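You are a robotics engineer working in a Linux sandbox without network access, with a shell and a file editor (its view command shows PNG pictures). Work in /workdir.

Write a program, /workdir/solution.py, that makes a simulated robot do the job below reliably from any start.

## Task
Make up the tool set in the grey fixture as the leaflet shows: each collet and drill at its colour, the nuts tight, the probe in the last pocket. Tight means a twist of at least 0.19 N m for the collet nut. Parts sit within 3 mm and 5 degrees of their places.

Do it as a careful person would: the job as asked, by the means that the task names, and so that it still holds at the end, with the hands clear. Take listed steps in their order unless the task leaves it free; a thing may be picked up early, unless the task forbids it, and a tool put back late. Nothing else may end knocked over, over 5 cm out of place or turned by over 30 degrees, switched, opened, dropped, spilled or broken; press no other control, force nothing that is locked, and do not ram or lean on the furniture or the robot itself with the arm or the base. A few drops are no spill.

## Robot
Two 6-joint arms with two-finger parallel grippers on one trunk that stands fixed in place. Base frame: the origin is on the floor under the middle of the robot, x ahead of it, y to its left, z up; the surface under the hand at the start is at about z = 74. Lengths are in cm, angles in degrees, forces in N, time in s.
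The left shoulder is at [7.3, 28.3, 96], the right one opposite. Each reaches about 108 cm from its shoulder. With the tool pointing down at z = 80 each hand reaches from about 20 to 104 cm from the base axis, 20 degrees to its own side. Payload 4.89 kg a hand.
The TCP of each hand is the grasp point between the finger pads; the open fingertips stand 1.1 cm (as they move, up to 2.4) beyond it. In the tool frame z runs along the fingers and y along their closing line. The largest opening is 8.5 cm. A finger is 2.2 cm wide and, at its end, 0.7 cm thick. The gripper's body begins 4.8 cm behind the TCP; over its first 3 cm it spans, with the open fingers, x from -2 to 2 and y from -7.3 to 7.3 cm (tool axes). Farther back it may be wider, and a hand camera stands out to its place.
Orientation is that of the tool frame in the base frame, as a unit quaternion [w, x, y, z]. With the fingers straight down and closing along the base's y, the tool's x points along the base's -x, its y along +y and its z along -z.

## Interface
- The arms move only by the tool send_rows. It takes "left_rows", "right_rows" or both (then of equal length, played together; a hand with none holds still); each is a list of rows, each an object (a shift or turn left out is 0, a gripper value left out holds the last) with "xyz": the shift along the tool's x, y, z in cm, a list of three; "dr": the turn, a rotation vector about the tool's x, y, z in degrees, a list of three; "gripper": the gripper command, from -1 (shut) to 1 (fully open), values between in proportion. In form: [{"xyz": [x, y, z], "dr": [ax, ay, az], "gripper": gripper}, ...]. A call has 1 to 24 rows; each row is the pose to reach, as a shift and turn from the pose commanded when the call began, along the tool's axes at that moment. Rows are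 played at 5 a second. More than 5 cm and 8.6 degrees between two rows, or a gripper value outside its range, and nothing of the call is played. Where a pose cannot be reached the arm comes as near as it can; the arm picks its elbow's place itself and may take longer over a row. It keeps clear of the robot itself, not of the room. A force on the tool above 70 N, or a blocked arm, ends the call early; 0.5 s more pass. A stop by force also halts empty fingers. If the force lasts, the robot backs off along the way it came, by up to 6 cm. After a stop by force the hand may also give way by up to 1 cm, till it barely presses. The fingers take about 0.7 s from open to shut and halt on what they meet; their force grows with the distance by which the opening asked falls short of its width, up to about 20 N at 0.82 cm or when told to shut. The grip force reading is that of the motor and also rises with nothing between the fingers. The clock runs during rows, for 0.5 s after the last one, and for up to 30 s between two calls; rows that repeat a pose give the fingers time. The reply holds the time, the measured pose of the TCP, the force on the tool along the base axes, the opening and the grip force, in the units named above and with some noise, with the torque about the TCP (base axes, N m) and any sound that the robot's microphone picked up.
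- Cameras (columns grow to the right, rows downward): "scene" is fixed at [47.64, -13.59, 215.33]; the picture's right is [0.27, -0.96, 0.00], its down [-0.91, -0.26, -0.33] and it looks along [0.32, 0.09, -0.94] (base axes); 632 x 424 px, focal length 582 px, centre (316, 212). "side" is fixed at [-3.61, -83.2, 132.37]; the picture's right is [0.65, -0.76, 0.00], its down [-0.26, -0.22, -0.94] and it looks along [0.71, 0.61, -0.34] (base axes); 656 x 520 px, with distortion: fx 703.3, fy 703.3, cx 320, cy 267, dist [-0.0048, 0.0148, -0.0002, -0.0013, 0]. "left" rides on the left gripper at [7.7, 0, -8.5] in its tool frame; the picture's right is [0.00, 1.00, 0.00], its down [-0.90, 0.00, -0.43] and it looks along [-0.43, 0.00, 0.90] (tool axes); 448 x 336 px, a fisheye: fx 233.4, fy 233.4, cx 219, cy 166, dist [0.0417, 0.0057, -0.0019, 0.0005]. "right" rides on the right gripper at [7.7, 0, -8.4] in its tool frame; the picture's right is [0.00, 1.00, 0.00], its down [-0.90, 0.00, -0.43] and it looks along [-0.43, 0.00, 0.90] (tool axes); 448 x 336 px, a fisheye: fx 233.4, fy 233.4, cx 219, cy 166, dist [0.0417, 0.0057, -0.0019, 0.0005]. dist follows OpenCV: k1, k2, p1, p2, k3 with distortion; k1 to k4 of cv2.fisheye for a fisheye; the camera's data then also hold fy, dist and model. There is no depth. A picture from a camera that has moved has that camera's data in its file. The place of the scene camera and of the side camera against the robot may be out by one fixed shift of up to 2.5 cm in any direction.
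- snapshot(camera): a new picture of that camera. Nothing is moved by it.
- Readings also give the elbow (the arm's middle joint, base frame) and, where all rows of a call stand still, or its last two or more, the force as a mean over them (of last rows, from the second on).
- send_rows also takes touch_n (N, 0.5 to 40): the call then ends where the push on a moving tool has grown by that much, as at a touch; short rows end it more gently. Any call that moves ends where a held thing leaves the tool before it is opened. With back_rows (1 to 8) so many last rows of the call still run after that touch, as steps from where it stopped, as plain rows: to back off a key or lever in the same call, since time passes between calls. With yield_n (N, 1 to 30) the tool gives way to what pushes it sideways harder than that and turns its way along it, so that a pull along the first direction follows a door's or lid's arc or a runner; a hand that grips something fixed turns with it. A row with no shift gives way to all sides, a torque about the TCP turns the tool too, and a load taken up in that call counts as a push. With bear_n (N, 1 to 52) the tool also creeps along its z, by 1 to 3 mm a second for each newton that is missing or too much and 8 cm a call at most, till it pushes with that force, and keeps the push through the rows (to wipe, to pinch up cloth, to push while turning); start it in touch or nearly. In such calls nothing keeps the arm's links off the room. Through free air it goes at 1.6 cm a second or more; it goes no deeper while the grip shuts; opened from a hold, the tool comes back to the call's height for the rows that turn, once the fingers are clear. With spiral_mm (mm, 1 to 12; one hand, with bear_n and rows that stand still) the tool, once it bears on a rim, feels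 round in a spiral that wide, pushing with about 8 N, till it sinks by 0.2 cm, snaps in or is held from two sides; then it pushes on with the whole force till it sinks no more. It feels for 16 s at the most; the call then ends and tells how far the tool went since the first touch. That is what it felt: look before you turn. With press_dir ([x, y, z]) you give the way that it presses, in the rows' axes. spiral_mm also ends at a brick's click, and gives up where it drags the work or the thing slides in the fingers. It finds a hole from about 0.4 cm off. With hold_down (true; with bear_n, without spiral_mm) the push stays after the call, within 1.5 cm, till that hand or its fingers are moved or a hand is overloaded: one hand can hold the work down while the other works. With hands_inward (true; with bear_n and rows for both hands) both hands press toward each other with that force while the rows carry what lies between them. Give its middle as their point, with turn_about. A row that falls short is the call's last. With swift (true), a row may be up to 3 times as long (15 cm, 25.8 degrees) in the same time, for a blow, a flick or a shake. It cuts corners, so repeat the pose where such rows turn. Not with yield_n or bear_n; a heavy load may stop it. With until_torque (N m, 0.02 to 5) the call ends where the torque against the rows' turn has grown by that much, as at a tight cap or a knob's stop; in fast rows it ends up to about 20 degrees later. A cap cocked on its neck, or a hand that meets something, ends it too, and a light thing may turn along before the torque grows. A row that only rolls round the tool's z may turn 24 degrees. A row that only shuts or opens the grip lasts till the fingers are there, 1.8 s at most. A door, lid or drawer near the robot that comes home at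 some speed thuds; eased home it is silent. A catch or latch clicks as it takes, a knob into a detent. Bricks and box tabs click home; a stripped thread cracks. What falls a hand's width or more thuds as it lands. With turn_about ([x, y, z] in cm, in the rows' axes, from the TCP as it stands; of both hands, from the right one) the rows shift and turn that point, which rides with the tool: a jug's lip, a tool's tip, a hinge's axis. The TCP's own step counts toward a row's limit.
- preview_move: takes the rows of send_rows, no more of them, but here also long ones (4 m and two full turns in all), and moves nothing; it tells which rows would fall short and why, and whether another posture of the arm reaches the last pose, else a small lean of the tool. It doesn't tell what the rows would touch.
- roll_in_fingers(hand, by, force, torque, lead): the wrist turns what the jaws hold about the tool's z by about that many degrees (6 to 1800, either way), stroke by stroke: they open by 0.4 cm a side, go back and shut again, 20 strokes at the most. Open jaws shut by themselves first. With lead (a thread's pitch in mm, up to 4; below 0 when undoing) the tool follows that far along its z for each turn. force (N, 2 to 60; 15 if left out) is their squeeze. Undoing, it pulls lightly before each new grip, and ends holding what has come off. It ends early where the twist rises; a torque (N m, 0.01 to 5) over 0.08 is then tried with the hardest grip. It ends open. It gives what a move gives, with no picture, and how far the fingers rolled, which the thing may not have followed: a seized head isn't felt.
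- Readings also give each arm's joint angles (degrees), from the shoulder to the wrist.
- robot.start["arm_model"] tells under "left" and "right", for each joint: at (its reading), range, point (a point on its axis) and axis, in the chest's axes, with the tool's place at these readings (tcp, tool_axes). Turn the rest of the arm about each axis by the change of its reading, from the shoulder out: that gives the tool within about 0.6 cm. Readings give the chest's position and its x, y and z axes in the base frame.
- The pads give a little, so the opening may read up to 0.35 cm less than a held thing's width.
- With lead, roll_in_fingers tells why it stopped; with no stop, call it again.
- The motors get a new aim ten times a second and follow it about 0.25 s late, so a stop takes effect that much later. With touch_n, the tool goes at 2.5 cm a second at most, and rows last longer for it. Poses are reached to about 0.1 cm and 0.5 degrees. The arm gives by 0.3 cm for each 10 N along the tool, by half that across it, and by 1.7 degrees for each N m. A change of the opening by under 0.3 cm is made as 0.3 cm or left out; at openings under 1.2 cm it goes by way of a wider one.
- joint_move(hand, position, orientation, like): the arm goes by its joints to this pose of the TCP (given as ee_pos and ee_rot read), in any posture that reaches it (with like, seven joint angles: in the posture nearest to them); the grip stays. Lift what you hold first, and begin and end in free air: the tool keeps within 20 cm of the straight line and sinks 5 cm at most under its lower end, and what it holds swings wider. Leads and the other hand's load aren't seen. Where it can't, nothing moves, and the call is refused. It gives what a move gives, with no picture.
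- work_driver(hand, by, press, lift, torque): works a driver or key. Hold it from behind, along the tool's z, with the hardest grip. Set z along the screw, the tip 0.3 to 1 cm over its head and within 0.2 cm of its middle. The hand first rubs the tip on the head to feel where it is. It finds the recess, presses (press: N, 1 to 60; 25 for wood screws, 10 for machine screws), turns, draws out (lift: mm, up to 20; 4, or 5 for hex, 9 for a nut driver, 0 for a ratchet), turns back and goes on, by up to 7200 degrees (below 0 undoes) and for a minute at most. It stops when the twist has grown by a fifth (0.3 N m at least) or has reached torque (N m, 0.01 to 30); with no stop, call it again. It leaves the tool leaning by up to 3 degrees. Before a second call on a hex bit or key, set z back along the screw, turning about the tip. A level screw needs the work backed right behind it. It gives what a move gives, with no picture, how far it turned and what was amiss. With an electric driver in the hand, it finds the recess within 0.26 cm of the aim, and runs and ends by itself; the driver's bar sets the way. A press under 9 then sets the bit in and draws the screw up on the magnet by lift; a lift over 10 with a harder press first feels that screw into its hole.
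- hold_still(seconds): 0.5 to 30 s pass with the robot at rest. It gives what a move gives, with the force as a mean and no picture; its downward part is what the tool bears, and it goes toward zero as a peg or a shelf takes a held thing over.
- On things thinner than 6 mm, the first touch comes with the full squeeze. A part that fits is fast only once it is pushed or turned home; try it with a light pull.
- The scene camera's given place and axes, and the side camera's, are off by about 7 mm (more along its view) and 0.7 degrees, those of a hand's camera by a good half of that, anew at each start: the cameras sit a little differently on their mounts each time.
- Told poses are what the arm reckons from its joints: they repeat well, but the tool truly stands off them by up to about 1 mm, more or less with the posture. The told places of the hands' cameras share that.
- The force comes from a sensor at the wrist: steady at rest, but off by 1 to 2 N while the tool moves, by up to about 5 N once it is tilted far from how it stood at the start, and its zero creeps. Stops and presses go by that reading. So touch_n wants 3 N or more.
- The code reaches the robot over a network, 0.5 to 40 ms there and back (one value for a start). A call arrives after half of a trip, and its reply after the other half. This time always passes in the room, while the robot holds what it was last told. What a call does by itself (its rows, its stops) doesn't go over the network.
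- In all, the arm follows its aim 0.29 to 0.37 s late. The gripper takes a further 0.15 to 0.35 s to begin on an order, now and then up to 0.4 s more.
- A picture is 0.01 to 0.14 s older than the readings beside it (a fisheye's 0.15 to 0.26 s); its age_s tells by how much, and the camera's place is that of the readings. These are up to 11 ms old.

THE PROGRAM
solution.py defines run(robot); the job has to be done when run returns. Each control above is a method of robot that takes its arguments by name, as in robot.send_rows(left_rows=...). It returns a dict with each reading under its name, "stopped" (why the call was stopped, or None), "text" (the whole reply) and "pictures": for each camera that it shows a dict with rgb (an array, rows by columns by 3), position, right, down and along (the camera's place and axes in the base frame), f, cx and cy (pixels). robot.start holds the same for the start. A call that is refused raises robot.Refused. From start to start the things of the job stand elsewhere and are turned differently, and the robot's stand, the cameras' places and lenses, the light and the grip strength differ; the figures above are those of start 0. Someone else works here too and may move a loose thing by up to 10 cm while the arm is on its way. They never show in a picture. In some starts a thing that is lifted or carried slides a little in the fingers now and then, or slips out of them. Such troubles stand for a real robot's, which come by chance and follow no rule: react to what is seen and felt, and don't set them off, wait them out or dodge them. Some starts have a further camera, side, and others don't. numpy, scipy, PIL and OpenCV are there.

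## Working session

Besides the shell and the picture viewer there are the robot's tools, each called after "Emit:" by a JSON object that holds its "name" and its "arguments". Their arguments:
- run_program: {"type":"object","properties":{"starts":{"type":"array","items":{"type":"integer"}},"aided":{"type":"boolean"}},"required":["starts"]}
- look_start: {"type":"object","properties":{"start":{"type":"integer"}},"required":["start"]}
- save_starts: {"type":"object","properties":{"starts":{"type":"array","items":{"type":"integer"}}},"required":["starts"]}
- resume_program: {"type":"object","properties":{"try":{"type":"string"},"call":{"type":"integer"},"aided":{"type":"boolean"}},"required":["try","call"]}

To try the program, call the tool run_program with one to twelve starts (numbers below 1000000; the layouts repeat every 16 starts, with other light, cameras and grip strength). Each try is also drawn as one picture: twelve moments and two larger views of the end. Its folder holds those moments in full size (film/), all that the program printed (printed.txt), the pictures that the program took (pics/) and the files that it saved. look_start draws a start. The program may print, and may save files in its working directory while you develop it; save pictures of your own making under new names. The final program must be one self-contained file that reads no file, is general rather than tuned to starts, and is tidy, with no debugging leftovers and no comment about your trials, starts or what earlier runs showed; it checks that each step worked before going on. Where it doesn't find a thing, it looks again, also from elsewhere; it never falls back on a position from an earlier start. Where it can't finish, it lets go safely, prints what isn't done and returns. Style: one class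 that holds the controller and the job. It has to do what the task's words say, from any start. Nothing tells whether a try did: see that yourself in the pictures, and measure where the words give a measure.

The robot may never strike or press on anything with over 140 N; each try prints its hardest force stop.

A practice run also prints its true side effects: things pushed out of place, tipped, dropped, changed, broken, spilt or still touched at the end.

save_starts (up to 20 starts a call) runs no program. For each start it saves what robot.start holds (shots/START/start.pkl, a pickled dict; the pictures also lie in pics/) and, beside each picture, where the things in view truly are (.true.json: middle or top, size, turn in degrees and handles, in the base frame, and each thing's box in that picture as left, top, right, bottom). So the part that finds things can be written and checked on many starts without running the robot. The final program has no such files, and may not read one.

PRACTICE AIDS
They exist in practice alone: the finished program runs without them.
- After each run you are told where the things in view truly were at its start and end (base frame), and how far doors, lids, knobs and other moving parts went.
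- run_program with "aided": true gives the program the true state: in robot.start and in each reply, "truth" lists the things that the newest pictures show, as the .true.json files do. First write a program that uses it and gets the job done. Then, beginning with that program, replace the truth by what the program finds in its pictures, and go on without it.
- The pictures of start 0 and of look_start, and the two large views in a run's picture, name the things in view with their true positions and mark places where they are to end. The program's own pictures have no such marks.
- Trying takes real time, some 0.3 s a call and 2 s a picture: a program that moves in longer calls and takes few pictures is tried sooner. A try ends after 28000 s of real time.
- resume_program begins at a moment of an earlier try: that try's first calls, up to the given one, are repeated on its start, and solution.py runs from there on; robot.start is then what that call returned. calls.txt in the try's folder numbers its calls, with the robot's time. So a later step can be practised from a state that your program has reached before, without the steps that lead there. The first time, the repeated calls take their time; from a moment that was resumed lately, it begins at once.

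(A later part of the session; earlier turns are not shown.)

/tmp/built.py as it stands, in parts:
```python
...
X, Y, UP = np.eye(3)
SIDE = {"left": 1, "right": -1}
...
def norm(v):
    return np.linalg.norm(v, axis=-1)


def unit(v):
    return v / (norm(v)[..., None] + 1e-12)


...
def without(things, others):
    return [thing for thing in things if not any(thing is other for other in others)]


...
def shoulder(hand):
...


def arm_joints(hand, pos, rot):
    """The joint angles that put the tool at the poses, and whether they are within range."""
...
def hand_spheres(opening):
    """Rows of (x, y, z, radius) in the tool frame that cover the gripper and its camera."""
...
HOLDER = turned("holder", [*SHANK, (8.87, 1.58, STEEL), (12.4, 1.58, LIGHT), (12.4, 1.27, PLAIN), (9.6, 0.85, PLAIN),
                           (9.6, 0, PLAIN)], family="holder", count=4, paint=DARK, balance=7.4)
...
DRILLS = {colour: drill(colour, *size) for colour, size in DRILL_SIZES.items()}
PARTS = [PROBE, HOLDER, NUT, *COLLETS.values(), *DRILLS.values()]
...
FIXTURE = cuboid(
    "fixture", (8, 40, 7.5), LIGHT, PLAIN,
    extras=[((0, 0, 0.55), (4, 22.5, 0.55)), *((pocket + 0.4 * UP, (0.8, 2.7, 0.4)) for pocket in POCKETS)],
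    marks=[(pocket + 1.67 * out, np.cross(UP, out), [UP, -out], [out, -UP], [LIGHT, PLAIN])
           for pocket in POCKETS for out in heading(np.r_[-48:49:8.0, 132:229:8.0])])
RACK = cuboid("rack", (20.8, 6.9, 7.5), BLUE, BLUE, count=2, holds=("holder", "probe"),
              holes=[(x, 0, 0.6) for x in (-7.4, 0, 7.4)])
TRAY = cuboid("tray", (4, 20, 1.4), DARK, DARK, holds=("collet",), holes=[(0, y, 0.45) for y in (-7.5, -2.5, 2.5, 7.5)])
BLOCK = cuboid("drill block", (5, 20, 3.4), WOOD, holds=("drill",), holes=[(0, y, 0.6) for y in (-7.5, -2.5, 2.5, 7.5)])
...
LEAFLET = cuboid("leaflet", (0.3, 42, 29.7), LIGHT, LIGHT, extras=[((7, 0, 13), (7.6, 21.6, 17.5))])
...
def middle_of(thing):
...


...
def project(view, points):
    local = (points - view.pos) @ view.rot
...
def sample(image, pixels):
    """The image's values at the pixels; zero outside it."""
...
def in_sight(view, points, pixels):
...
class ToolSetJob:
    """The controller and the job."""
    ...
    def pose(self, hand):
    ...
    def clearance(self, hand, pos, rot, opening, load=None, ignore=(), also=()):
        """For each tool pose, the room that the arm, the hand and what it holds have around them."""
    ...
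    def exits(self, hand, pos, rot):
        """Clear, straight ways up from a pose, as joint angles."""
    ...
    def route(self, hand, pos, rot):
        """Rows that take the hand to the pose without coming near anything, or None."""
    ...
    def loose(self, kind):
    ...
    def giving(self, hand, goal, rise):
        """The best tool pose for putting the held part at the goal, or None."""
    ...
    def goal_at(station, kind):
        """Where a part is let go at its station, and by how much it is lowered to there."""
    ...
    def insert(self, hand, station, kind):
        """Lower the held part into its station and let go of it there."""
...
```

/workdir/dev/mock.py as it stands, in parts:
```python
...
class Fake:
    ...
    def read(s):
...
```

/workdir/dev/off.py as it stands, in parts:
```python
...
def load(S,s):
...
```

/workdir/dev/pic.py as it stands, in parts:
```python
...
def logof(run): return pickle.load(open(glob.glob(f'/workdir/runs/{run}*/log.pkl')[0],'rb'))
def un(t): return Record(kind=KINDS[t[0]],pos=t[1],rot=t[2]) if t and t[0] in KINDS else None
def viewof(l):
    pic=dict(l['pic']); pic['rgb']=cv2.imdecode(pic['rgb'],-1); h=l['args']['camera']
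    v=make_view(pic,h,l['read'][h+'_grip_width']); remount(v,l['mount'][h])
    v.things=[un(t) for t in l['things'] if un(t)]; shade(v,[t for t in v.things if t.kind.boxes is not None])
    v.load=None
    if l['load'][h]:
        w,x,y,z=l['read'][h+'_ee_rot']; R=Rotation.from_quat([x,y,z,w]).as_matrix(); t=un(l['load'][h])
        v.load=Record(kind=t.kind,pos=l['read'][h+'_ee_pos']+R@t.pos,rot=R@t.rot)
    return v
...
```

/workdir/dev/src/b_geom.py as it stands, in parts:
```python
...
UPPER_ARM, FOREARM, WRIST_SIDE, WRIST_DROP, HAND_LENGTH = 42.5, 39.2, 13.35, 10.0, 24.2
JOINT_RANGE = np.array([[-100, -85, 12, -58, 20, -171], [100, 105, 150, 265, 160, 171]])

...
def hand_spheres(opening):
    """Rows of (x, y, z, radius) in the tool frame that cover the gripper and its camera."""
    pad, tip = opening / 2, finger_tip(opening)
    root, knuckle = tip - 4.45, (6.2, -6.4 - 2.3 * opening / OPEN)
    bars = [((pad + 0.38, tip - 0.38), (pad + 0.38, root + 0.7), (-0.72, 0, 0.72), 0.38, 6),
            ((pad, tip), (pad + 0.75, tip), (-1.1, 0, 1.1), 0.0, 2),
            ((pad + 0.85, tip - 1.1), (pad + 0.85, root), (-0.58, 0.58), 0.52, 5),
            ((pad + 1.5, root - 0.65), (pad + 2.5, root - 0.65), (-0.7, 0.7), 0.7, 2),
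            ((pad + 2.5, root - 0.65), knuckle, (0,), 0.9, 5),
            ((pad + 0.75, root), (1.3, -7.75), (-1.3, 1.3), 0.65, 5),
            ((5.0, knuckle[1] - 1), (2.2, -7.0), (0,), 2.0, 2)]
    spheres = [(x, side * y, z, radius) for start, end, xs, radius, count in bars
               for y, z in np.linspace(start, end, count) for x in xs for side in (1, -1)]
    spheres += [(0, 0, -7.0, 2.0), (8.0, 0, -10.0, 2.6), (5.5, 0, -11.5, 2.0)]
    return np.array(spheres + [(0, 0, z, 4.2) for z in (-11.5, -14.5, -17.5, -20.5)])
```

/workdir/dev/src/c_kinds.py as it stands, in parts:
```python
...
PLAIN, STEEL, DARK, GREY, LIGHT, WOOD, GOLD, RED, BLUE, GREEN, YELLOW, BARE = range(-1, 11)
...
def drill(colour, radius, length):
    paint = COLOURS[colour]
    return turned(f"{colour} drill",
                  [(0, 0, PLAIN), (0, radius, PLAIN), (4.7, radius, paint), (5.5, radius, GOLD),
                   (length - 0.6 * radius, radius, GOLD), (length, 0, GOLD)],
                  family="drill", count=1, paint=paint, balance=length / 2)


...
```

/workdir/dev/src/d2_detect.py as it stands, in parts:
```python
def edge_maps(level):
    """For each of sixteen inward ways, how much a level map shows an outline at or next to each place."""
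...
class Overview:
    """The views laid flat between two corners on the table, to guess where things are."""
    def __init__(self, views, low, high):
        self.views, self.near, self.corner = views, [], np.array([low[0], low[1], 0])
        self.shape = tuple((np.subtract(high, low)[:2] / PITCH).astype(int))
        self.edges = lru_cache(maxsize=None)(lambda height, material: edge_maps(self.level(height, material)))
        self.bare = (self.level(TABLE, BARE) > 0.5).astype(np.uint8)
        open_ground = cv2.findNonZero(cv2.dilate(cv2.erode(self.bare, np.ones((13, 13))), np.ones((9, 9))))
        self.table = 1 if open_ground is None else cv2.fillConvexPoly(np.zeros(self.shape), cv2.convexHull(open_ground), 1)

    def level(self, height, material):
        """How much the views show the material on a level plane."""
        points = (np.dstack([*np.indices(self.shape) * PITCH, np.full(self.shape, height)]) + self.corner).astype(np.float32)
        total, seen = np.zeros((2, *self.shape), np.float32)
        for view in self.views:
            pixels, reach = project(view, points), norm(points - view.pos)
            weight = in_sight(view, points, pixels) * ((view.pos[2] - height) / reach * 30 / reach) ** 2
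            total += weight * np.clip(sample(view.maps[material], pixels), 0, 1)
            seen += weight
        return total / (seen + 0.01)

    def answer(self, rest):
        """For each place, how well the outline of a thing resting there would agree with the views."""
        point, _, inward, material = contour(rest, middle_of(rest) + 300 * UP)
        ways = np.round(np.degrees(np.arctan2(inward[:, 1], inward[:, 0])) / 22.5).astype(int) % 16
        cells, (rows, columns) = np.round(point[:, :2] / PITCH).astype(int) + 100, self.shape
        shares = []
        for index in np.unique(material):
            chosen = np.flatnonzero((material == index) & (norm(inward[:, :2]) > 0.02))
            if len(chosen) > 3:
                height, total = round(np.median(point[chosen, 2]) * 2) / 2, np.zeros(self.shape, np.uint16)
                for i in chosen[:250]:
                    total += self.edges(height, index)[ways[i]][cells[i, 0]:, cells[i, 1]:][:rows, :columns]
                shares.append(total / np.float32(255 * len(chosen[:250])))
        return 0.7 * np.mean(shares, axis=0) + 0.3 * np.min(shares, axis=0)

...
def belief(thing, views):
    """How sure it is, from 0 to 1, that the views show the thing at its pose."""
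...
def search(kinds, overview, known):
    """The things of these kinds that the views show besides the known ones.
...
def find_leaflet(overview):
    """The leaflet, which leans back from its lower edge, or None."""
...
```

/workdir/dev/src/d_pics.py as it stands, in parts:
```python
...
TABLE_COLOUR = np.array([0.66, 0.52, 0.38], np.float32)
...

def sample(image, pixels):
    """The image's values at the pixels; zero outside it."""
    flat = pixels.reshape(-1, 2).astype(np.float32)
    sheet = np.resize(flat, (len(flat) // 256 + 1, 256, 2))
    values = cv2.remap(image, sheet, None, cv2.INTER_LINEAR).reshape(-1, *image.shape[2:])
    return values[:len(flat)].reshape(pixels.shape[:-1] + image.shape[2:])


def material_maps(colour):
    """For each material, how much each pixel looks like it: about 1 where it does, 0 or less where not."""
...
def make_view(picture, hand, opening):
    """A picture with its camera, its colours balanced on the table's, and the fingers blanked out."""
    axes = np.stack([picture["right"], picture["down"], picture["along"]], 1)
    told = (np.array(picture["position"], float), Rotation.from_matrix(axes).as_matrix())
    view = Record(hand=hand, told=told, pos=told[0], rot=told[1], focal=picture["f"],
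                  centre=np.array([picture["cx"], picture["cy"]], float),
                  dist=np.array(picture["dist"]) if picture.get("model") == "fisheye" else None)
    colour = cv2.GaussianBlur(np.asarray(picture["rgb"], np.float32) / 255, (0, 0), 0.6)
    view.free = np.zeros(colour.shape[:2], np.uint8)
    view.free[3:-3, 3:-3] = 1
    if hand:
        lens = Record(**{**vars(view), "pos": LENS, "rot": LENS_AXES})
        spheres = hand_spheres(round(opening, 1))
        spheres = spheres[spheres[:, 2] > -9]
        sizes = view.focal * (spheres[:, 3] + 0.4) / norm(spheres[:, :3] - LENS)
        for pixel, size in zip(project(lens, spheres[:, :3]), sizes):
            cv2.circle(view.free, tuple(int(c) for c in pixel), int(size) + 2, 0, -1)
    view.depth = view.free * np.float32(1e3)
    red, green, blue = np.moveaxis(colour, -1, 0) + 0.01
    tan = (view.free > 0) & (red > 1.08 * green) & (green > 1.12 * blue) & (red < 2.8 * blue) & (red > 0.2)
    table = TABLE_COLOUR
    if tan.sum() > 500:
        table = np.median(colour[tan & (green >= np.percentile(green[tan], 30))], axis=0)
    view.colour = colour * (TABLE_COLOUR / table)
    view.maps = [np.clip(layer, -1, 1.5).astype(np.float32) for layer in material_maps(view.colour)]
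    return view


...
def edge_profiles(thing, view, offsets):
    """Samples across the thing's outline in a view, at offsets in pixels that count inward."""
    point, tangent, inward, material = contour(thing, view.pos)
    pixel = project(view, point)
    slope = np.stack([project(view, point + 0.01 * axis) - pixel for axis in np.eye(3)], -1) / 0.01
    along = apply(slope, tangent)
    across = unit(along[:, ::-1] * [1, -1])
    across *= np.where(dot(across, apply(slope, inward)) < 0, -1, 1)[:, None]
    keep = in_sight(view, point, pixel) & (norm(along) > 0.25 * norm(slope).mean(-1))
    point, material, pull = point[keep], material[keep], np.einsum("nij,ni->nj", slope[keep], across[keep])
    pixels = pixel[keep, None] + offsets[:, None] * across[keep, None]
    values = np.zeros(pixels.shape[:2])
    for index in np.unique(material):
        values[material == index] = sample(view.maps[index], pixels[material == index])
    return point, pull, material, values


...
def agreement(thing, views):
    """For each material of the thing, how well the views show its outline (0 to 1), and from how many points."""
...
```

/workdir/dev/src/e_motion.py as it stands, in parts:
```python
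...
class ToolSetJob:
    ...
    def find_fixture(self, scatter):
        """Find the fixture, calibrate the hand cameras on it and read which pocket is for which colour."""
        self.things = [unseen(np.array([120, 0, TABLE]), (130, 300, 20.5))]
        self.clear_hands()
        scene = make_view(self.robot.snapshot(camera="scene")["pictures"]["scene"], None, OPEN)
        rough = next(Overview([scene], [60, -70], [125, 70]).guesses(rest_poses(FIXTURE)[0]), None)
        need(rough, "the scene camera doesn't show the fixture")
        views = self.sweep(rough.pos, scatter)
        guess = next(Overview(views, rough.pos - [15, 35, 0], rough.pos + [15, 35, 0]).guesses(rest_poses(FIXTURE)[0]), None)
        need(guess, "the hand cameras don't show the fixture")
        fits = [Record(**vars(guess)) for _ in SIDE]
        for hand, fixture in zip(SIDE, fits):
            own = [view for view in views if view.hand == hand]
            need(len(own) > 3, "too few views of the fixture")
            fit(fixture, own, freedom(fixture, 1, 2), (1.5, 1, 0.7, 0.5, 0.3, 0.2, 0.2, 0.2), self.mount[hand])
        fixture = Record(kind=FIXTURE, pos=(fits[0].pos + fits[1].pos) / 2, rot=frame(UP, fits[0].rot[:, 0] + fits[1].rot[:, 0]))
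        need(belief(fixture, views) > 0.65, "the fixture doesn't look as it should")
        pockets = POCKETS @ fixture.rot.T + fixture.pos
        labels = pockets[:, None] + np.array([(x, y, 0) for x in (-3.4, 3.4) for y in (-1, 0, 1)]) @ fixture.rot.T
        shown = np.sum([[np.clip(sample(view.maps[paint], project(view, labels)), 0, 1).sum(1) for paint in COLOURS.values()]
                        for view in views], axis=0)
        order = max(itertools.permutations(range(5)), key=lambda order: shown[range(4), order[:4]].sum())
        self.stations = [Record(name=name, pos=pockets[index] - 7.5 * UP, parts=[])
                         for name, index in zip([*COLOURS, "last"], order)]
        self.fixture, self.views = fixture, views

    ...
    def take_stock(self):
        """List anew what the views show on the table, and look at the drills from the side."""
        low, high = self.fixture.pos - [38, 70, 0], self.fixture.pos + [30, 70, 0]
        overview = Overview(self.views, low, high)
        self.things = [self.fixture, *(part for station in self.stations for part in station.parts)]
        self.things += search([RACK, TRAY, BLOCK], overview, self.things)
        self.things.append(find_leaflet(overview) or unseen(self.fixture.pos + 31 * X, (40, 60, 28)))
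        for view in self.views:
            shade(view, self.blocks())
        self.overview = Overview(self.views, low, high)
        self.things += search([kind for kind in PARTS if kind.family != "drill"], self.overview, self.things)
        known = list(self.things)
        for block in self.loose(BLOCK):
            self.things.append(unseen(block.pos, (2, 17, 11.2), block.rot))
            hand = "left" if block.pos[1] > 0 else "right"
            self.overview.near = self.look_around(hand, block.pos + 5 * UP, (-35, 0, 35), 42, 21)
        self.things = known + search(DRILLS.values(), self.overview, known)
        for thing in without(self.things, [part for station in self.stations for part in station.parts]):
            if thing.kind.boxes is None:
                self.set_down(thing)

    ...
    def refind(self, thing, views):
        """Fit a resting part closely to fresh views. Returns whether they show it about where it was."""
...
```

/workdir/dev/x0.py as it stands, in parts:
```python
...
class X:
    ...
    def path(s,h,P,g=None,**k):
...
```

View /workdir/v/a.png

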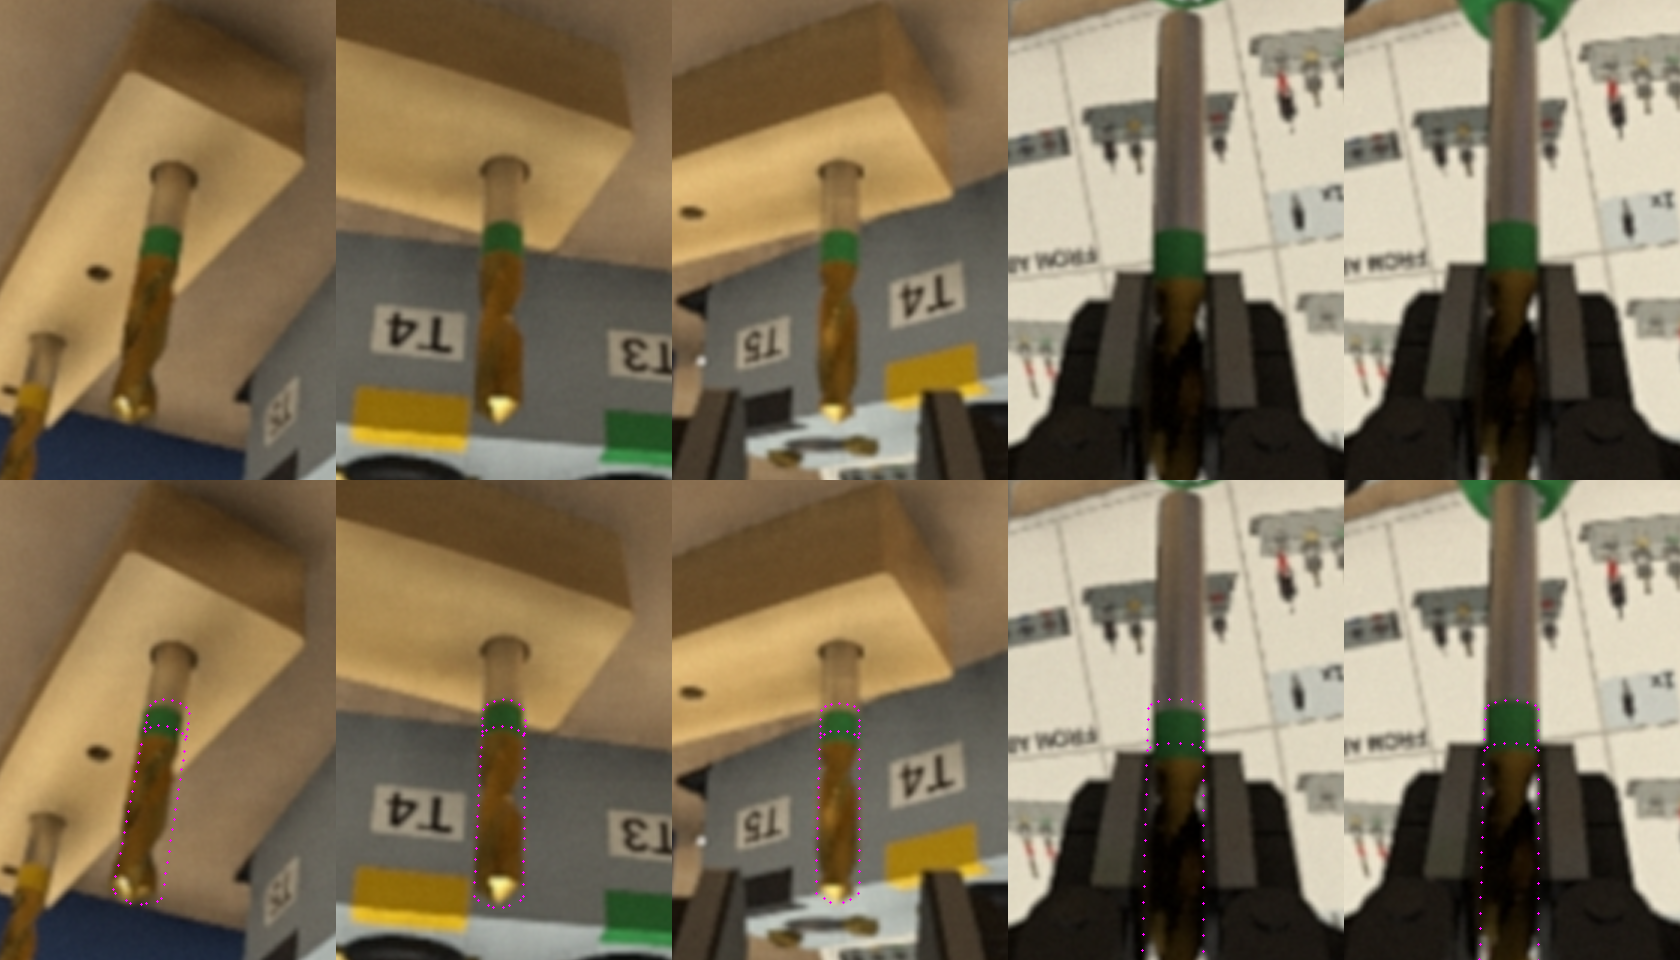

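```bash
cd /workdir; cat > dev/band.py <<'E'
import sys; sys.path.insert(0,'/workdir/dev')
from pic import *
res={}
for run in ('018_start6','018_start8'):
  for l in logof(run):
    if 'pic' not in l or l['args']['camera']=='scene' or l['n']<380 or l['n']>560: continue
    v=viewof(l)
    for q in l['truth'] or []:
        if 'banded' not in q['name'] or q.get('tilt',0)>1 or v.load: continue
        c=q['name'].split('-')[0]; k=DRILLS[c]; p=np.array(q['centre'])
        foot=74.6 if p[2]<81 else 83.6
        t=[t for t in v.things if t.kind is k]
        if not t or norm(t[0].pos[:2]-p[:2])>0.25: continue
        p=t[0].pos
        if norm(v.pos-np.r_[p[:2],foot+5])>22: continue
        out=unit((v.pos-p)*[1,1,0]); h=np.arange(3.8,7,0.02)
        pts=np.r_[p[:2],foot]+k.radius*out+h[:,None]*UP
        px=project(v,pts)
        if not in_sight(v,pts,px).all(): continue
        col=sample(v.colour,px); m=sample(v.maps[k.paint],px)
        i=m.argmax()
        if m[i]<0.5 or c=='yellow' and 0: continue
        lo=m[:8].mean(); hi=m[-8:].mean()
        a=h[:i][m[:i]<(m[i]+lo)/2]; b=h[i:][m[i:]<(m[i]+hi)/2]
        el=np.degrees(np.arcsin(unit(v.pos-pts[80])[2]))
        if len(a) and len(b) and el<55: res.setdefault((c,foot),[]).append((a[-1],b[0],el))
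for k,r in sorted(res.items()): print(k,len(r),np.median(r,0).round(2),np.std(r,0).round(2))
E
python3 dev/band.py
```

```text
('blue', 74.6) 9 [ 4.88  5.74 35.57] [0.03 0.04 5.12]
('blue', 83.6) 7 [ 3.98  5.72 30.76] [0.51 0.02 5.85]
('green', 74.6) 14 [ 4.89  5.74 33.74] [0.09 0.07 7.28]
('green', 83.6) 6 [ 4.57  5.76 45.31] [0.67 0.03 8.13]
('red', 74.6) 6 [ 4.89  5.79 36.91] [0.08 0.06 4.09]
('red', 83.6) 8 [ 5.07  5.83 30.67] [0.34 0.37 8.76]
('yellow', 74.6) 18 [ 4.88  5.84 34.44] [0.05 0.05 6.21]
('yellow', 83.6) 3 [ 3.84  4.54 35.62] [0.02 0.09 3.92]
```

```bash
cd /workdir; cat > dev/tip.py <<'E'
import sys; sys.path.insert(0,'/workdir/dev')
from pic import *
np.set_printoptions(precision=2,suppress=True)
L={l['n']:l for l in logof('018_start8')}
for n in (589,590,593,594,595,596,597,608,609,610,611,622,629,630,631):
    r=L[n]['read']; w,x,y,z=r['left_ee_rot']; R=Rotation.from_quat([x,y,z,w]).as_matrix(); p=np.array(r['left_ee_pos'])
    tip=(np.array([89.95,5.0,92.9])-p)@R; sp=hand_spheres(round(r['left_grip_width'],1))
    F=np.array(r['left_wrist_force'])@R; T=np.array(r['left_torque'])@R
    r0=np.cross(F,T)/(F@F)*100
    print(n,'tip',tip,'gap',(norm(sp[:,:3]-tip)-sp[:,3]).min().round(2),'F',F,'line',r0,np.array(r['left_joint angles']).round(0))
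E
python3 dev/tip.py
```

```text
589 tip [ 0.73 -6.63 -5.37] gap 0.54 F [ 0.36 -1.88  0.36] line [-3.55 -1.69 -5.26] [ 18.  55.   0.  59. 137. 117.  47.]
590 tip [-2.21 -7.86 -3.39] gap 2.77 F [-1.43 -0.97 -1.19] line [ 0.07  7.35 -6.04] [ 14.  50.   0.  71. 154. 102.  18.]
593 tip [-2.31 -7.87 -3.43] gap 2.48 F [-0.36 -1.05  0.13] line [ -3.42  -1.17 -18.49] [ 14.  50.   0.  71. 154. 102.  17.]
594 tip [ 1.53 -5.35 -5.93] gap 0.74 F [ 12.61  32.05 -10.88] line [ 2.87 -3.94 -8.28] [ 20.  59.   0.  47. 117. 124.  72.]
595 tip [ 1.62 -5.   -5.56] gap 0.81 F [  4.23  -9.42 -13.39] line [ -5.68 -19.28  11.77] [ 20.  59.   0.  47. 117. 123.  72.]
596 tip [-0.38 -7.11 -4.44] gap 1.02 F [ 1.84 -0.92 -1.52] line [-1.61  2.54 -3.47] [ 17.  53.   0.  64. 143. 114.  39.]
597 tip [-3.3  -8.04 -2.45] gap 3.67 F [ 11.19   2.83 -15.05] line [0.47 1.27 0.59] [ 12.  49.   0.  73. 156.  97.  10.]
608 tip [ 1.44 -5.38 -5.98] gap 0.67 F [16.5  31.12 -5.95] line [ 3.47 -3.48 -8.57] [ 20.  59.   0.  47. 116. 124.  72.]
609 tip [ 1.48 -5.   -5.6 ] gap 0.69 F [  7.6   -2.16 -14.89] line [ -3.14 -23.16   1.76] [ 20.  59.   0.  46. 117. 123.  72.]
610 tip [-1.71 -7.72 -3.73] gap 2.34 F [ 1.17 -1.9  -1.42] line [-0.27  2.4  -3.42] [ 16.  51.   0.  69. 150. 107.  26.]
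611 tip [-5.06 -7.83 -1.38] gap 4.95 F [ 13.52   1.12 -14.46] line [1.18 0.82 1.17] [  9.  48.   0.  75. 157.  87.  -4.]
622 tip [ 1.58 -5.42 -6.03] gap 0.8 F [  7.51  24.77 -13.42] line [ 2.14 -5.63 -9.2 ] [ 20.  59.   0.  47. 117. 124.  73.]
629 tip [ 1.42 -5.39 -6.16] gap 0.7 F [14.42 25.31 -3.1 ] line [  4.12  -3.69 -10.99] [ 20.  60.   0.  47. 116. 125.  72.]
630 tip [ 1.51 -5.01 -5.81] gap 0.78 F [  5.93 -14.66  -3.71] line [-9.87 -9.59 22.14] [ 20.  59.   0.  46. 117. 124.  71.]
631 tip [ 1.38 -5.47 -5.82] gap 0.62 F [ 1.69  2.15 -0.73] line [  8.39 -10.95 -12.93] [ 20.  58.   0.  51. 124. 122.  63.]
```

```bash
cd /workdir; cat dev/mock.py; cat dev/res.py; cat dev/off.py | head -40; cat dev/mk.sh; cat dev/par.sh
```

```text
import sys; sys.path.insert(0,'/workdir/dev')
from off import *
import traceback
S=build(ALL); globals().update({k:v for k,v in vars(S).items() if not k.startswith('__')})
class Fake:
    Refused=KeyError
    def __init__(s):
        s.p={h:(np.array([52,68.*SIDE[h],110]),frame(-UP,heading(180.+30*SIDE[h]))) for h in SIDE}; s.w=dict.fromkeys(SIDE,8.5); s.t=0; s.n=0; s.expect=0; s.start=s.read(); s.low=9
    def read(s):
        r={'stopped':None,'t':s.t}
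        for h in SIDE:
            q=Rotation.from_matrix(s.p[h][1]).as_quat(); r.update({f'{h}_ee_pos':s.p[h][0],f'{h}_ee_rot':q[[3,0,1,2]],f'{h}_grip_width':s.w[h],f'{h}_wrist_force':[0,0,0],f'{h}_torque':[0,0,0]})
        return r
    def hold_still(s,seconds): s.t+=seconds; s.n+=1; return s.read()
    def send_rows(s,left_rows=None,right_rows=None,**o):
        h,rows=('left',left_rows) if left_rows else ('right',right_rows); p0,R0=s.p[h]; s.n+=1
        for r in rows:
            p,R=p0+R0@r['xyz'],R0@turn(r['dr']); a,b=arm_joints(h,p,R),arm_joints(h,*s.p[h])
            assert norm(p-s.p[h][0])<5 and norm(turn_between(s.p[h][1],R))<8.6,'row too long'
            if not a[1] and (a[0]<JOINT_RANGE[0]-3).any()|(a[0]>JOINT_RANGE[1]+3).any() or np.abs(a[0]-b[0]).max()>25: print('   !! joints',a[0],b[0],[f.name for f in traceback.extract_stack()[-5:-1]])
            if o.get('touch_n')==3 and s.w[h]==s.expect and s.job.load[h] and (s.job.load[h].kind.spheres[:,:3]@(R@s.job.load[h].rot)[2]+(p+R@s.job.load[h].pos)[2]).min()<73.9: return {**s.read(),'stopped':'touch'}
            s.p[h]=p,R; s.t+=.2
            if 'gripper' in r: s.w[h]=(r['gripper']+1)*4.25 or s.expect
        s.t+=.5
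        return s.read()
def mock(s):
    J0=world(S,s); R=Fake(); R.job=J=ToolSetJob(R); J.things=J0.things; J.fixture=F=J0.fixture
    J.stations=[Record(name=n,pos=F.pos+F.rot@p-7.5*UP,parts=[]) for n,p in zip([*COLOURS,'last'],POCKETS)]
    lo=F.pos-[38,70,0]; T=np.zeros((272,560)); T[int(((60 if F.pos[0]<92 else 65)-lo[0])/PITCH):,12:-12]=1
    J.overview=Record(corner=lo*[1,1,0],shape=T.shape,table=T)
    for t in J.things:
        if t.kind.boxes is None: J.set_down(t)
    J.survey=lambda *a:None; J.snap=lambda h:1; J.refind=lambda t,v:bool(v); J.review=lambda *a:None; J.check_load=lambda h:None
    st=Record(n=0,o=[])
    def height(h,p): st.n+=1; return (0.6 if st.n==1 and p.kind.length>12 else 0)
    J.height_of=height
    J.twist_felt=lambda h,p: 0.3 if R.w[h]<4.3 and p.kind is NUT else 0
    for name in ('pick','start_turning','fill','stroke_for','stage','drag'):
        if not hasattr(J,name): continue
        def wrap(f,name=name):
            def g(*a,**k):
                if name=='pick': R.expect=a[0].grip.width; p=a[0]; st.o.append(f"{p.hand[0]}{np.degrees(np.arccos(np.clip(-p.rot[:,2]@p.thing.rot[:,2],-1,1)))*np.sign(p.rot[:,0]@p.thing.rot[:,2]):.0f}/{p.score:.1f}"+(f"w{p.grip.width}" if p.thing.kind.length>12 and p.grip.width!=4.6 else ''))
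                if name=='start_turning': R.expect=turning_grip(a[0].kind).width
                if name=='fill': st.n=0; st.o.append('|'+a[1].family[0])
                if name in('stage','drag'): st.o.append(name)
                if name=='recover': st.o.append(f'[{sys.exc_info()[1]}]')
                r=f(*a,**k)
                if name=='stroke_for': st.o.append(f'{r.hand[0].upper()}{len(r.pos)}')
                return r
            return g
        setattr(J,name,wrap(getattr(J,name)))
    S.print=lambda t:st.o.append(f'[{t}]'); S.ATTEMPTS=2
    return J,R,st
if __name__=='__main__':
  for s in eval(sys.argv[1]):
    J,R,st=mock(s); t0=time.time()
    try: J.run()
    except Trouble as e: st.o.append(f'FAIL {e}'); pickle.dump(0,open('/tmp/x','wb'))
    print(s,f'{time.time()-t0:.0f}s sim{R.t:.0f} n{R.n}',' '.join(st.o),flush=True)
# usage: res.py RUN CALL  -> dev build that starts from the saved state
import sys,glob,zlib,base64,os
os.system('/workdir/dev/mk.sh z_dev.py')
f=glob.glob(f'/workdir/runs/{sys.argv[1]}*/state{sys.argv[2]}.pkl')[0]
s=open('/workdir/solution.py').read().replace('RESUME = None',f'RESUME = ({sys.argv[2]}, {base64.b64encode(zlib.compress(open(f,"rb").read()))!r})')
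open('/workdir/solution.py','w').write(s); print(f)
import sys,pickle,glob,numpy as np,cv2,time,types,os
sys.path.insert(0,'/workdir')
np.set_printoptions(linewidth=220,suppress=True,precision=2)
def build(parts):
    src=''.join(open(f'/workdir/dev/src/{p}').read() for p in parts)
    open('/tmp/built.py','w').write(src)
    m=types.ModuleType('S'); exec(compile(src,'/tmp/built.py','exec'),m.__dict__); return m
def survey(s):
    return pickle.load(open(glob.glob(f'/workdir/runs/01[123]_start{16+s}/log.pkl')[0],'rb'))
def truth(log):
    T={}
    for l in log:
        for t in l.get('truth') or []: T[t['name'],tuple(t['centre'])]=t
    return list(T.values())
COL={0:(255,255,255),1:(0,255,255),2:(255,255,0),3:(255,0,255),4:(0,0,255),5:(255,128,0),6:(0,255,0),7:(255,255,0),8:(255,0,0),9:(0,0,255)}
def overlay(S,v,things,s=2,free=False):
    im=np.ascontiguousarray(np.clip(v.colour*255,0,255).astype('u1'))
    if free: im[v.free==0]=im[v.free==0]//2+np.array([60,0,0],'u1')
    im=cv2.resize(im,None,fx=s,fy=s,interpolation=cv2.INTER_CUBIC)
    for t in things:
        P,_,_,m=S.contour(t,v.pos); px=S.project(v,P); ok=S.in_sight(v,P,px)
        for p,k in zip(px[ok],m[ok]): cv2.circle(im,tuple(np.round((p+.5)*s-.5).astype(int).tolist()),1 if s>=2 else 0,COL[int(k)],-1)
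    return im
def sheet(ims,nc,name='v/a.png'):
    ims=list(ims)
    while len(ims)%nc: ims.append(ims[0]*0)
    cv2.imwrite('/workdir/'+name,np.vstack([np.hstack(ims[k:k+nc]) for k in range(0,len(ims),nc)])[...,::-1])
def short(n): return n.replace('collet holder','holder').replace('setting ','').replace('collet nut','nut').replace('-topped','').replace('-banded','')
def crops(S,t,views,n=8,size=200,edges=True):
    out=[]
    for v in S.views_of(t,views,n):
        c=S.project(v,S.middle_of(t)); r=max(14,v.focal*(t.kind.length/2+1.2)/S.norm(S.middle_of(t)-v.pos)); k=size/2/r
        M=np.array([[k,0,size/2-k*c[0]],[0,k,size/2-k*c[1]]])
        im=cv2.warpAffine(np.clip(v.colour*255,0,255).astype('u1'),M,(size,size),flags=cv2.INTER_CUBIC)
        P,_,_,m=S.contour(t,v.pos); px=S.project(v,P); ok=S.in_sight(v,P,px)
        for p,q in zip(px[ok],m[ok]):
            x,y=np.round(M@[*p,1]).astype(int); 
            if edges and 0<=x<size-1 and 0<=y<size-1: im[y:y+2,x:x+2]=COL[int(q)]
        out.append(im)
    return out+[np.zeros((size,size,3),'u1')]*(n-len(out))
#!/bin/bash
cd /workdir/dev/src
cat a_head.py b_geom.py c_kinds.py d_pics.py d2_detect.py d3_grips.py e_motion.py f_plan.py g_job.py $@ > /workdir/solution.py
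python3 -m py_compile /workdir/solution.py && wc -l /workdir/solution.py
#!/bin/bash
export OMP_NUM_THREADS=1 OPENBLAS_NUM_THREADS=1
cd /workdir; (python3 $1 "$2[0::2]" > /tmp/o1 2>&1 & python3 $1 "$2[1::2]" > /tmp/o2 2>&1; wait); cat /tmp/o1 /tmp/o2 | grep -v '^    ' | cut -c1-${3:-330}
```

```bash
cd /workdir; cat > dev/jobat.py <<'E'
import sys; sys.path.insert(0,'/workdir/dev')
from pic import *
import io
def jobat(run,call):
    K=[FIXTURE,RACK,TRAY,BLOCK,LEAFLET,*PARTS]
    class In(pickle.Unpickler):
        def persistent_load(s,i): return K[i]
    d=In(open(glob.glob(f'/workdir/runs/{run}*/state{call}.pkl')[0],'rb')).load()
    J=ToolSetJob(Record(start=d['reading'])); vars(J).update(d); return J
E
cat > /tmp/t.py <<'E'
import sys; sys.path.insert(0,'/workdir/dev')
from jobat import *
J=jobat('018_start8',96); L={l['n']:l for l in logof('018_start8')}
for n in range(105,114): print(n,L[n]['name'],L[n]['read']['left_ee_pos'],L[n]['read']['left_joint angles'],L[n]['read']['right_ee_pos'])
J.reading=L[111]['read']; J.aim={h:J.pose(h) for h in SIDE}
t=min(J.loose(HOLDER),key=lambda t:norm(middle_of(t)-[65,31,76])); J.things=without(J.things,[t])
J.load['left']=un(L[118]['load']['left']); J.load['left'].width=4.56; J.opening['left']=4.56
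print(arm_joints('left',*J.aim['left']), len(J.exits('left',*J.aim['left'])))
p,R=J.aim['left']
for b in (0,0.7):
    home=unit((shoulder('left')-p)*[1,1,0]); P=p+np.arange(12)[:,None]*(UP+b*home)
    print(J.clearance('left',P,np.tile(R,(12,1,1)),4.56,J.load['left']), arm_joints('left',P,R)[1])
g,rise=J.goal_at(J.stations[1],HOLDER); give=J.giving('left',g,rise); print(give.score,arm_joints('left',give.pos+rise*UP,give.rot),len(J.exits('left',give.pos+rise*UP,give.rot)))
print(J.route('left',give.pos+rise*UP,give.rot) is not None)
for t in J.things: print(t.kind.name,middle_of(t))
E
python3 /tmp/t.py
```

```text
105 snapshot [63.14, 26.26, 83.08] [12.0, 28.7, 0.0, 114.5, 157.8, 114.2, -67.9] [52.21, -68.08, 110.03]
106 send_rows [63.41, 26.51, 82.26] [11.7, 29.8, 0.0, 114.4, 159.0, 114.1, -68.2] [52.2, -68.08, 110.03]
107 send_rows [65.0, 28.23, 77.81] [9.6, 36.1, 0.0, 113.6, 165.4, 113.6, -70.5] [52.2, -68.09, 110.03]
108 send_rows [64.99, 28.23, 77.81] [9.6, 36.2, 0.0, 113.6, 165.5, 113.6, -70.5] [52.2, -68.08, 110.04]
109 send_rows [64.98, 28.28, 79.8] [9.6, 33.7, 0.0, 113.3, 162.4, 113.7, -70.5] [52.21, -68.07, 110.03]
110 send_rows [85.81, 6.54, 97.13] [29.8, 63.5, 0.0, 52.9, 157.8, 157.2, 39.1] [52.22, -68.09, 110.03]
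111 send_rows [85.79, 6.51, 97.17] [29.8, 63.4, 0.0, 52.9, 157.6, 157.2, 39.2] [52.21, -68.09, 110.03]
112 send_rows [85.83, 6.59, 99.2] [29.8, 62.0, 0.0, 52.7, 156.0, 157.1, 39.1] [52.2, -68.08, 110.03]
113 send_rows [85.78, 6.58, 99.18] [29.8, 61.9, 0.0, 52.8, 156.0, 157.1, 39.2] [52.21, -68.08, 110.03]
(array([ 29.86,  63.43,  52.85, 157.46, 157.17,  39.31]), np.True_) 7
[3. 3. 3. 3. 3. 3. 3. 3. 3. 3. 3. 3.] [ True  True  True  True  True  True  True  True  True  True  True  True]
[3. 3. 3. 3. 3. 3. 3. 3. 3. 3. 3. 3.] [ True  True  True  True  True  True  True  True  True  True  True  True]
1.3445931883112638 (array([ 30.61,  76.04,  35.95, 155.21, 159.46,  44.9 ]), np.True_) 6
True
fixture [89.99 -2.97 81.5 ]
drill block [ 76.99 -17.45  77.4 ]
tray [77.52  9.53 75.4 ]
rack [81.02 29.   81.5 ]
rack [ 73.37 -33.68  81.5 ]
leaflet [114.74  -3.93 100.08]
holder [ 98.41 -34.12  76.29]
holder [100.36  26.43  76.28]
probe [ 80.6  -33.09  83.9 ]
nut [68.53 -4.84 75.12]
nut [ 67.42 -12.61  75.12]
green collet [82.38  0.5  75.75]
blue collet [84.08 22.18 75.75]
nut [66.36  2.79 75.12]
red collet [75.15 -3.96 75.75]
nut [63.78 10.82 75.12]
yellow collet [78.94 22.3  75.75]
yellow drill [ 76.64 -19.9   79.75]
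red drill [ 77.39 -14.98  79.  ]
green drill [ 78.15 -10.01  79.5 ]
blue drill [ 75.98 -24.84  79.25]
holder [89.99 13.03 81.  ]
```

```bash
cd /workdir; cat > /tmp/t.py <<'E'
import pickle,glob,re,collections,numpy as np
C=collections.Counter(); J=[]
for f in sorted(glob.glob('/workdir/runs/01[4-8]*/log.pkl')):
    for l in pickle.load(open(f,'rb')):
        if l['name']=='snapshot': continue
        for ln in l['read']['text'].split('\n'):
            if not re.match(r'(t|left_.*|right_.*|chest.*):',ln): C[re.sub(r'[-\d.]+','#',ln)[:260]]+=1
        for h in ('left','right'): J.append(np.array(l['read'][h+'_joint angles'])*([1]*7 if h=='left' else [-1,1,1,1,1,1,-1]))
for k,n in C.most_common(30): print(n,k)
J=np.array(J); print(J.min(0),J.max(0))
L={l['n']:l for l in pickle.load(open('/workdir/runs/018_start8/log.pkl','rb'))}
print(L[110]['read']['text'][:900])
E
python3 /tmp/t.py
```

```text
1093 left joints allow a turn about the tool's z of: [#, #]
616 right joints allow a turn about the tool's z of: [#, #]
29 stopped in row # (left hand): the torque grew by the amount asked; the commanded pose is now the measured one
17 stopped in row # (left hand): the force on the tool changed by as much as was asked; the commanded pose now lies on the row's line, as far along as the tool got
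3 stopped in row # (right hand): the force on the tool changed by as much as was asked; the commanded pose now lies on the row's line, as far along as the tool got
3 stopped in row # (right hand): the torque grew by the amount asked; the commanded pose is now the measured one
3 left hand out of reach, approached as far as the arm can: row # (row #: the arm would meet the robot's body; short by # cm and # degrees)
1 heard: thud
[ -52.8   -2.4    0.    16.5   73.8   36.1 -165. ] [ 44.5  77.1   0.  132.4 210.9 157.2 170.3]
t: 259.1
left_ee_pos: [85.81, 6.54, 97.13]
left_ee_rot: [0.536, -0.258, 0.761, 0.26]
left_wrist_force: [1.5, -1.2, -6.2]
left_torque: [0.13, 0.0, 0.15]
left_grip_width: 4.56
left_grasp_force: 32.5
left_joint angles: [29.8, 63.5, 0.0, 52.9, 157.8, 157.2, 39.1]
left_elbow: [38.61, 22.51, 115.02]
left hand out of reach, approached as far as the arm can: row 20 (row 20: the arm would meet the robot's body; short by 1.4 cm and 7.0 degrees)
right_ee_pos: [52.22, -68.09, 110.03]
right_ee_rot: [0.0, 0.257, 0.966, -0.001]
right_wrist_force: [0.1, -0.1, 0.2]
right_torque: [0.02, 0.04, 0.03]
right_grip_width: 8.51
right_grasp_force: 0.1
right_joint angles: [-44.1, 3.2, 0.0, 92.9, 96.1, 90.1, -14.3]
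right_elbow: [8.2, -43.11, 138.4]
left joints allow a turn about the tool's z of: [120.0, 0.0]
chest position: [-0.0, -0.01, 96.0]
chest axes: [[1.0, -0.0001, -0.0002], [0.0001, 1.0, -0.0001], [0.0002, 0
```

```bash
cd /workdir/dev/src; cp -r ../src ../src_v1; python3 - <<'E'
import re
def sub(f,a,b,n=1):
    s=open(f).read(); assert s.count(a)>=1,(f,a); open(f,'w').write(s.replace(a,b))
# memory
sub('d_pics.py','''def sample(image, pixels):
    """The image's values at the pixels; zero outside it."""
    flat = pixels.reshape(-1, 2).astype(np.float32)
    sheet = np.resize(flat, (len(flat) // 256 + 1, 256, 2))
    values = cv2.remap(image, sheet, None, cv2.INTER_LINEAR).reshape(-1, *image.shape[2:])
    return values[:len(flat)].reshape(pixels.shape[:-1] + image.shape[2:])
''','''def likeness(view, material, pixels):
    """How much the view shows the material at the pixels; zero outside the picture."""
    flat = pixels.reshape(-1, 2).astype(np.float32)
    sheet = np.resize(flat, (len(flat) // 256 + 1, 256, 2))
    values = cv2.remap(view.maps[material], sheet, None, cv2.INTER_LINEAR, borderValue=100).ravel()
    return values[:len(flat)].reshape(pixels.shape[:-1]) / np.float32(100) - 1
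''')
sub('d_pics.py','''    view.colour = colour * (TABLE_COLOUR / table)
    view.maps = [np.clip(layer, -1, 1.5).astype(np.float32) for layer in material_maps(view.colour)]
''','''    view.maps = [np.clip(100 * layer + 100.5, 0, 250).astype(np.uint8) for layer in material_maps(colour * (TABLE_COLOUR / table))]
''')
sub('d_pics.py','sample(view.maps[index], pixels[material == index])','likeness(view, index, pixels[material == index])')
sub('d2_detect.py','sample(view.maps[material], pixels)','likeness(view, material, pixels)')
sub('e_motion.py','sample(view.maps[paint], project(view, labels))','likeness(view, paint, project(view, labels))')
sub('d2_detect.py','''        self.edges = lru_cache(maxsize=None)(lambda height, material: edge_maps(self.level(height, material)))
''','''        self.edges = {}
''')
sub('d2_detect.py','''                for i in chosen[:250]:
                    total += self.edges(height, index)[ways[i]]''','''                if (height, index) not in self.edges:
                    self.edges[height, index] = edge_maps(self.level(height, index))
                for i in chosen[:250]:
                    total += self.edges[height, index][ways[i]]''')
sub('e_motion.py','''        self.things = known + search(DRILLS.values(), self.overview, known)
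''','''        self.things = known + search(DRILLS.values(), self.overview, known)
        self.overview.edges.clear()
''')
sub('e_motion.py','''        overview = Overview(self.views, low, high)
''','''        self.overview = Overview(self.views, low, high)
''')
sub('e_motion.py','search([RACK, TRAY, BLOCK], overview, self.things)','search([RACK, TRAY, BLOCK], self.overview, self.things)')
sub('e_motion.py','find_leaflet(overview)','find_leaflet(self.overview)')
# models
sub('c_kinds.py','(4.7, radius, paint), (5.5, radius, GOLD)','(4.9, radius, paint), (5.73, radius, GOLD)')
sub('b_geom.py','''((pad + 2.5, root - 0.65), knuckle, (0,), 0.9, 5),''','''((pad + 2.5, root - 0.65), knuckle, (-0.5, 0.5), 0.9, 5),''')
sub('b_geom.py','[[-100, -85, 12, -58, 20, -171], [100, 105, 150, 265, 160, 171]]','[[-100, -85, 12, -58, 28, -171], [100, 105, 150, 265, 152, 171]]')
E
cd ..; sed -i 's/v.load=None/v.load=None; v.colour=pic["rgb"]\/255/' pic.py; cat evaldet.py | head -40; python3 - <<'E'
import sys; sys.path.insert(0,'/workdir/dev')
from pic import *
for run in ('018_start6','018_start8'):
  L=[l for l in logof(run) if 'pic' in l and 380<l['n']<500 and 'close_views' in l['by']]
  for a,b in zip(L[::2],L[1::2]):
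    V=[viewof(a),viewof(b)]; t=min([t for t in V[0].things if t.kind.family=='drill'],key=lambda t:norm(project(V[0],middle_of(t))-project(V[1],middle_of(t))))
    if V[0].pos[2]>96: continue
    J=ToolSetJob(Record(start=a['read'])); J.things=V[0].things; J.refind(t,V); u=Record(**vars(t)); J.refind(u,V[:1])
    print(t.kind.name,middle_of(t),belief(t,V).round(2),agreement(t,V)[0][[GOLD,t.kind.paint]],u.pos-t.pos)
E
```

```text
import sys; sys.path.insert(0,'dev')
from off import *
S=build(['a_head.py','b_geom.py','c_kinds.py','d_pics.py','d2_detect.py']); globals().update(vars(S))
for s in eval(sys.argv[1]):
    D=survey(s); t0=time.time()
    V=[make_view(l['pic'],l['cam'],8.5) for l in D['log'] if l['cam'] in SIDE]
    sc=[make_view(l['pic'],None,8.5) for l in D['log'] if l['cam']=='scene']
    g=next(Overview(sc,np.array([60,-70,0]),[125,70,0]).guesses(rest_poses(FIXTURE)[0])); o=f'{s} '
    g=next(Overview(V,g.pos-[15,35,0],g.pos+[15,35,0]).guesses(rest_poses(FIXTURE)[0])); fs=[]
    for hand in SIDE:
        fx=Record(**vars(g)); Vh=[v for v in V if v.hand==hand]
        fit(fx,Vh,np.diag([1,1,0,0,0,2.]),[1.5,1,.7,.5,.3,.2,.2,.2],np.zeros(6)); fs.append(fx)
    fx.pos=(fs[0].pos+fs[1].pos)/2; F=fx.pos; o+=f'{F[:2]} '
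    for v in V: shade(v,[fx])
    lo,hi=F-[36,66,0],F+[30,66,0]
    K=[fx]; K+=search([RACK,TRAY,BLOCK],Overview(V,lo,hi),K)
    u=find_leaflet(Overview(V,lo,hi)); u.belief=belief(u,V); K.append(u)
    for v in V: shade(v,K)
    P=search(PARTS,Overview(V,lo,hi),K); T=truth(D['log'])
    o+=f"{time.time()-t0:.0f}s "+' '.join(f'{t.belief:.2f}'[1:] for t in K[1:])+' |'
    for t in T:
        c=[p for p in P if p.kind.name==short(t['name'])]; n=''.join(w[0] for w in short(t['name']).split())
        p=min(c,key=lambda p:norm(middle_of(p)-t['centre'])) if c else None
        if p is None or norm(middle_of(p)-t['centre'])>2: o+='' if 'drill' in t['name'] else f" MISS:{n}{t['centre']}"; continue
        e=norm(middle_of(p)-t['centre']); dt=np.degrees(np.arccos(p.rot[2,2]))-t.get('tilt',0); p.hit=1
        if 'drill' not in p.kind.name and (e>.45 or abs(dt)>6 or p.belief<.55): o+=f" {n}:e{e:.2f},t{dt:.0f},b{p.belief:.2f}"
    o+=' | '+' '.join(f"FALSE:{p.kind.name}{middle_of(p)}b{p.belief:.2f}" for p in P if not hasattr(p,'hit') and p.kind is not NUT)+' nuts '+str([round(float(p.belief),2) for p in P if p.kind is NUT])
    print(o,flush=True)
    pickle.dump([(t.kind.name,t.pos,t.rot) for t in K+P],open(f'dev/world{s}.pkl','wb'))
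red drill [ 77.83 -14.2   79.  ] 0.78 [0.77 0.8 ] [ 0.01 -0.07  0.  ]
blue drill [ 75.74 -23.94  79.25] 0.7 [0.79 0.6 ] [ 0.07 -0.05  0.  ]
green drill [78.87 -9.32 79.5 ] 0.69 [0.68 0.69] [ 0.   -0.08  0.  ]
red drill [ 77.41 -15.03  79.  ] 0.81 [0.84 0.78] [ 0.   -0.09  0.  ]
blue drill [ 75.84 -24.87  79.25] 0.65 [0.66 0.64] [ 0.07 -0.05  0.  ]
green drill [ 78.18 -10.16  79.5 ] 0.69 [0.7  0.68] [-0.01 -0.05  0.  ]
yellow drill [ 76.69 -19.98  79.75] 0.67 [0.68 0.67] [ 0.   -0.06  0.  ]
```

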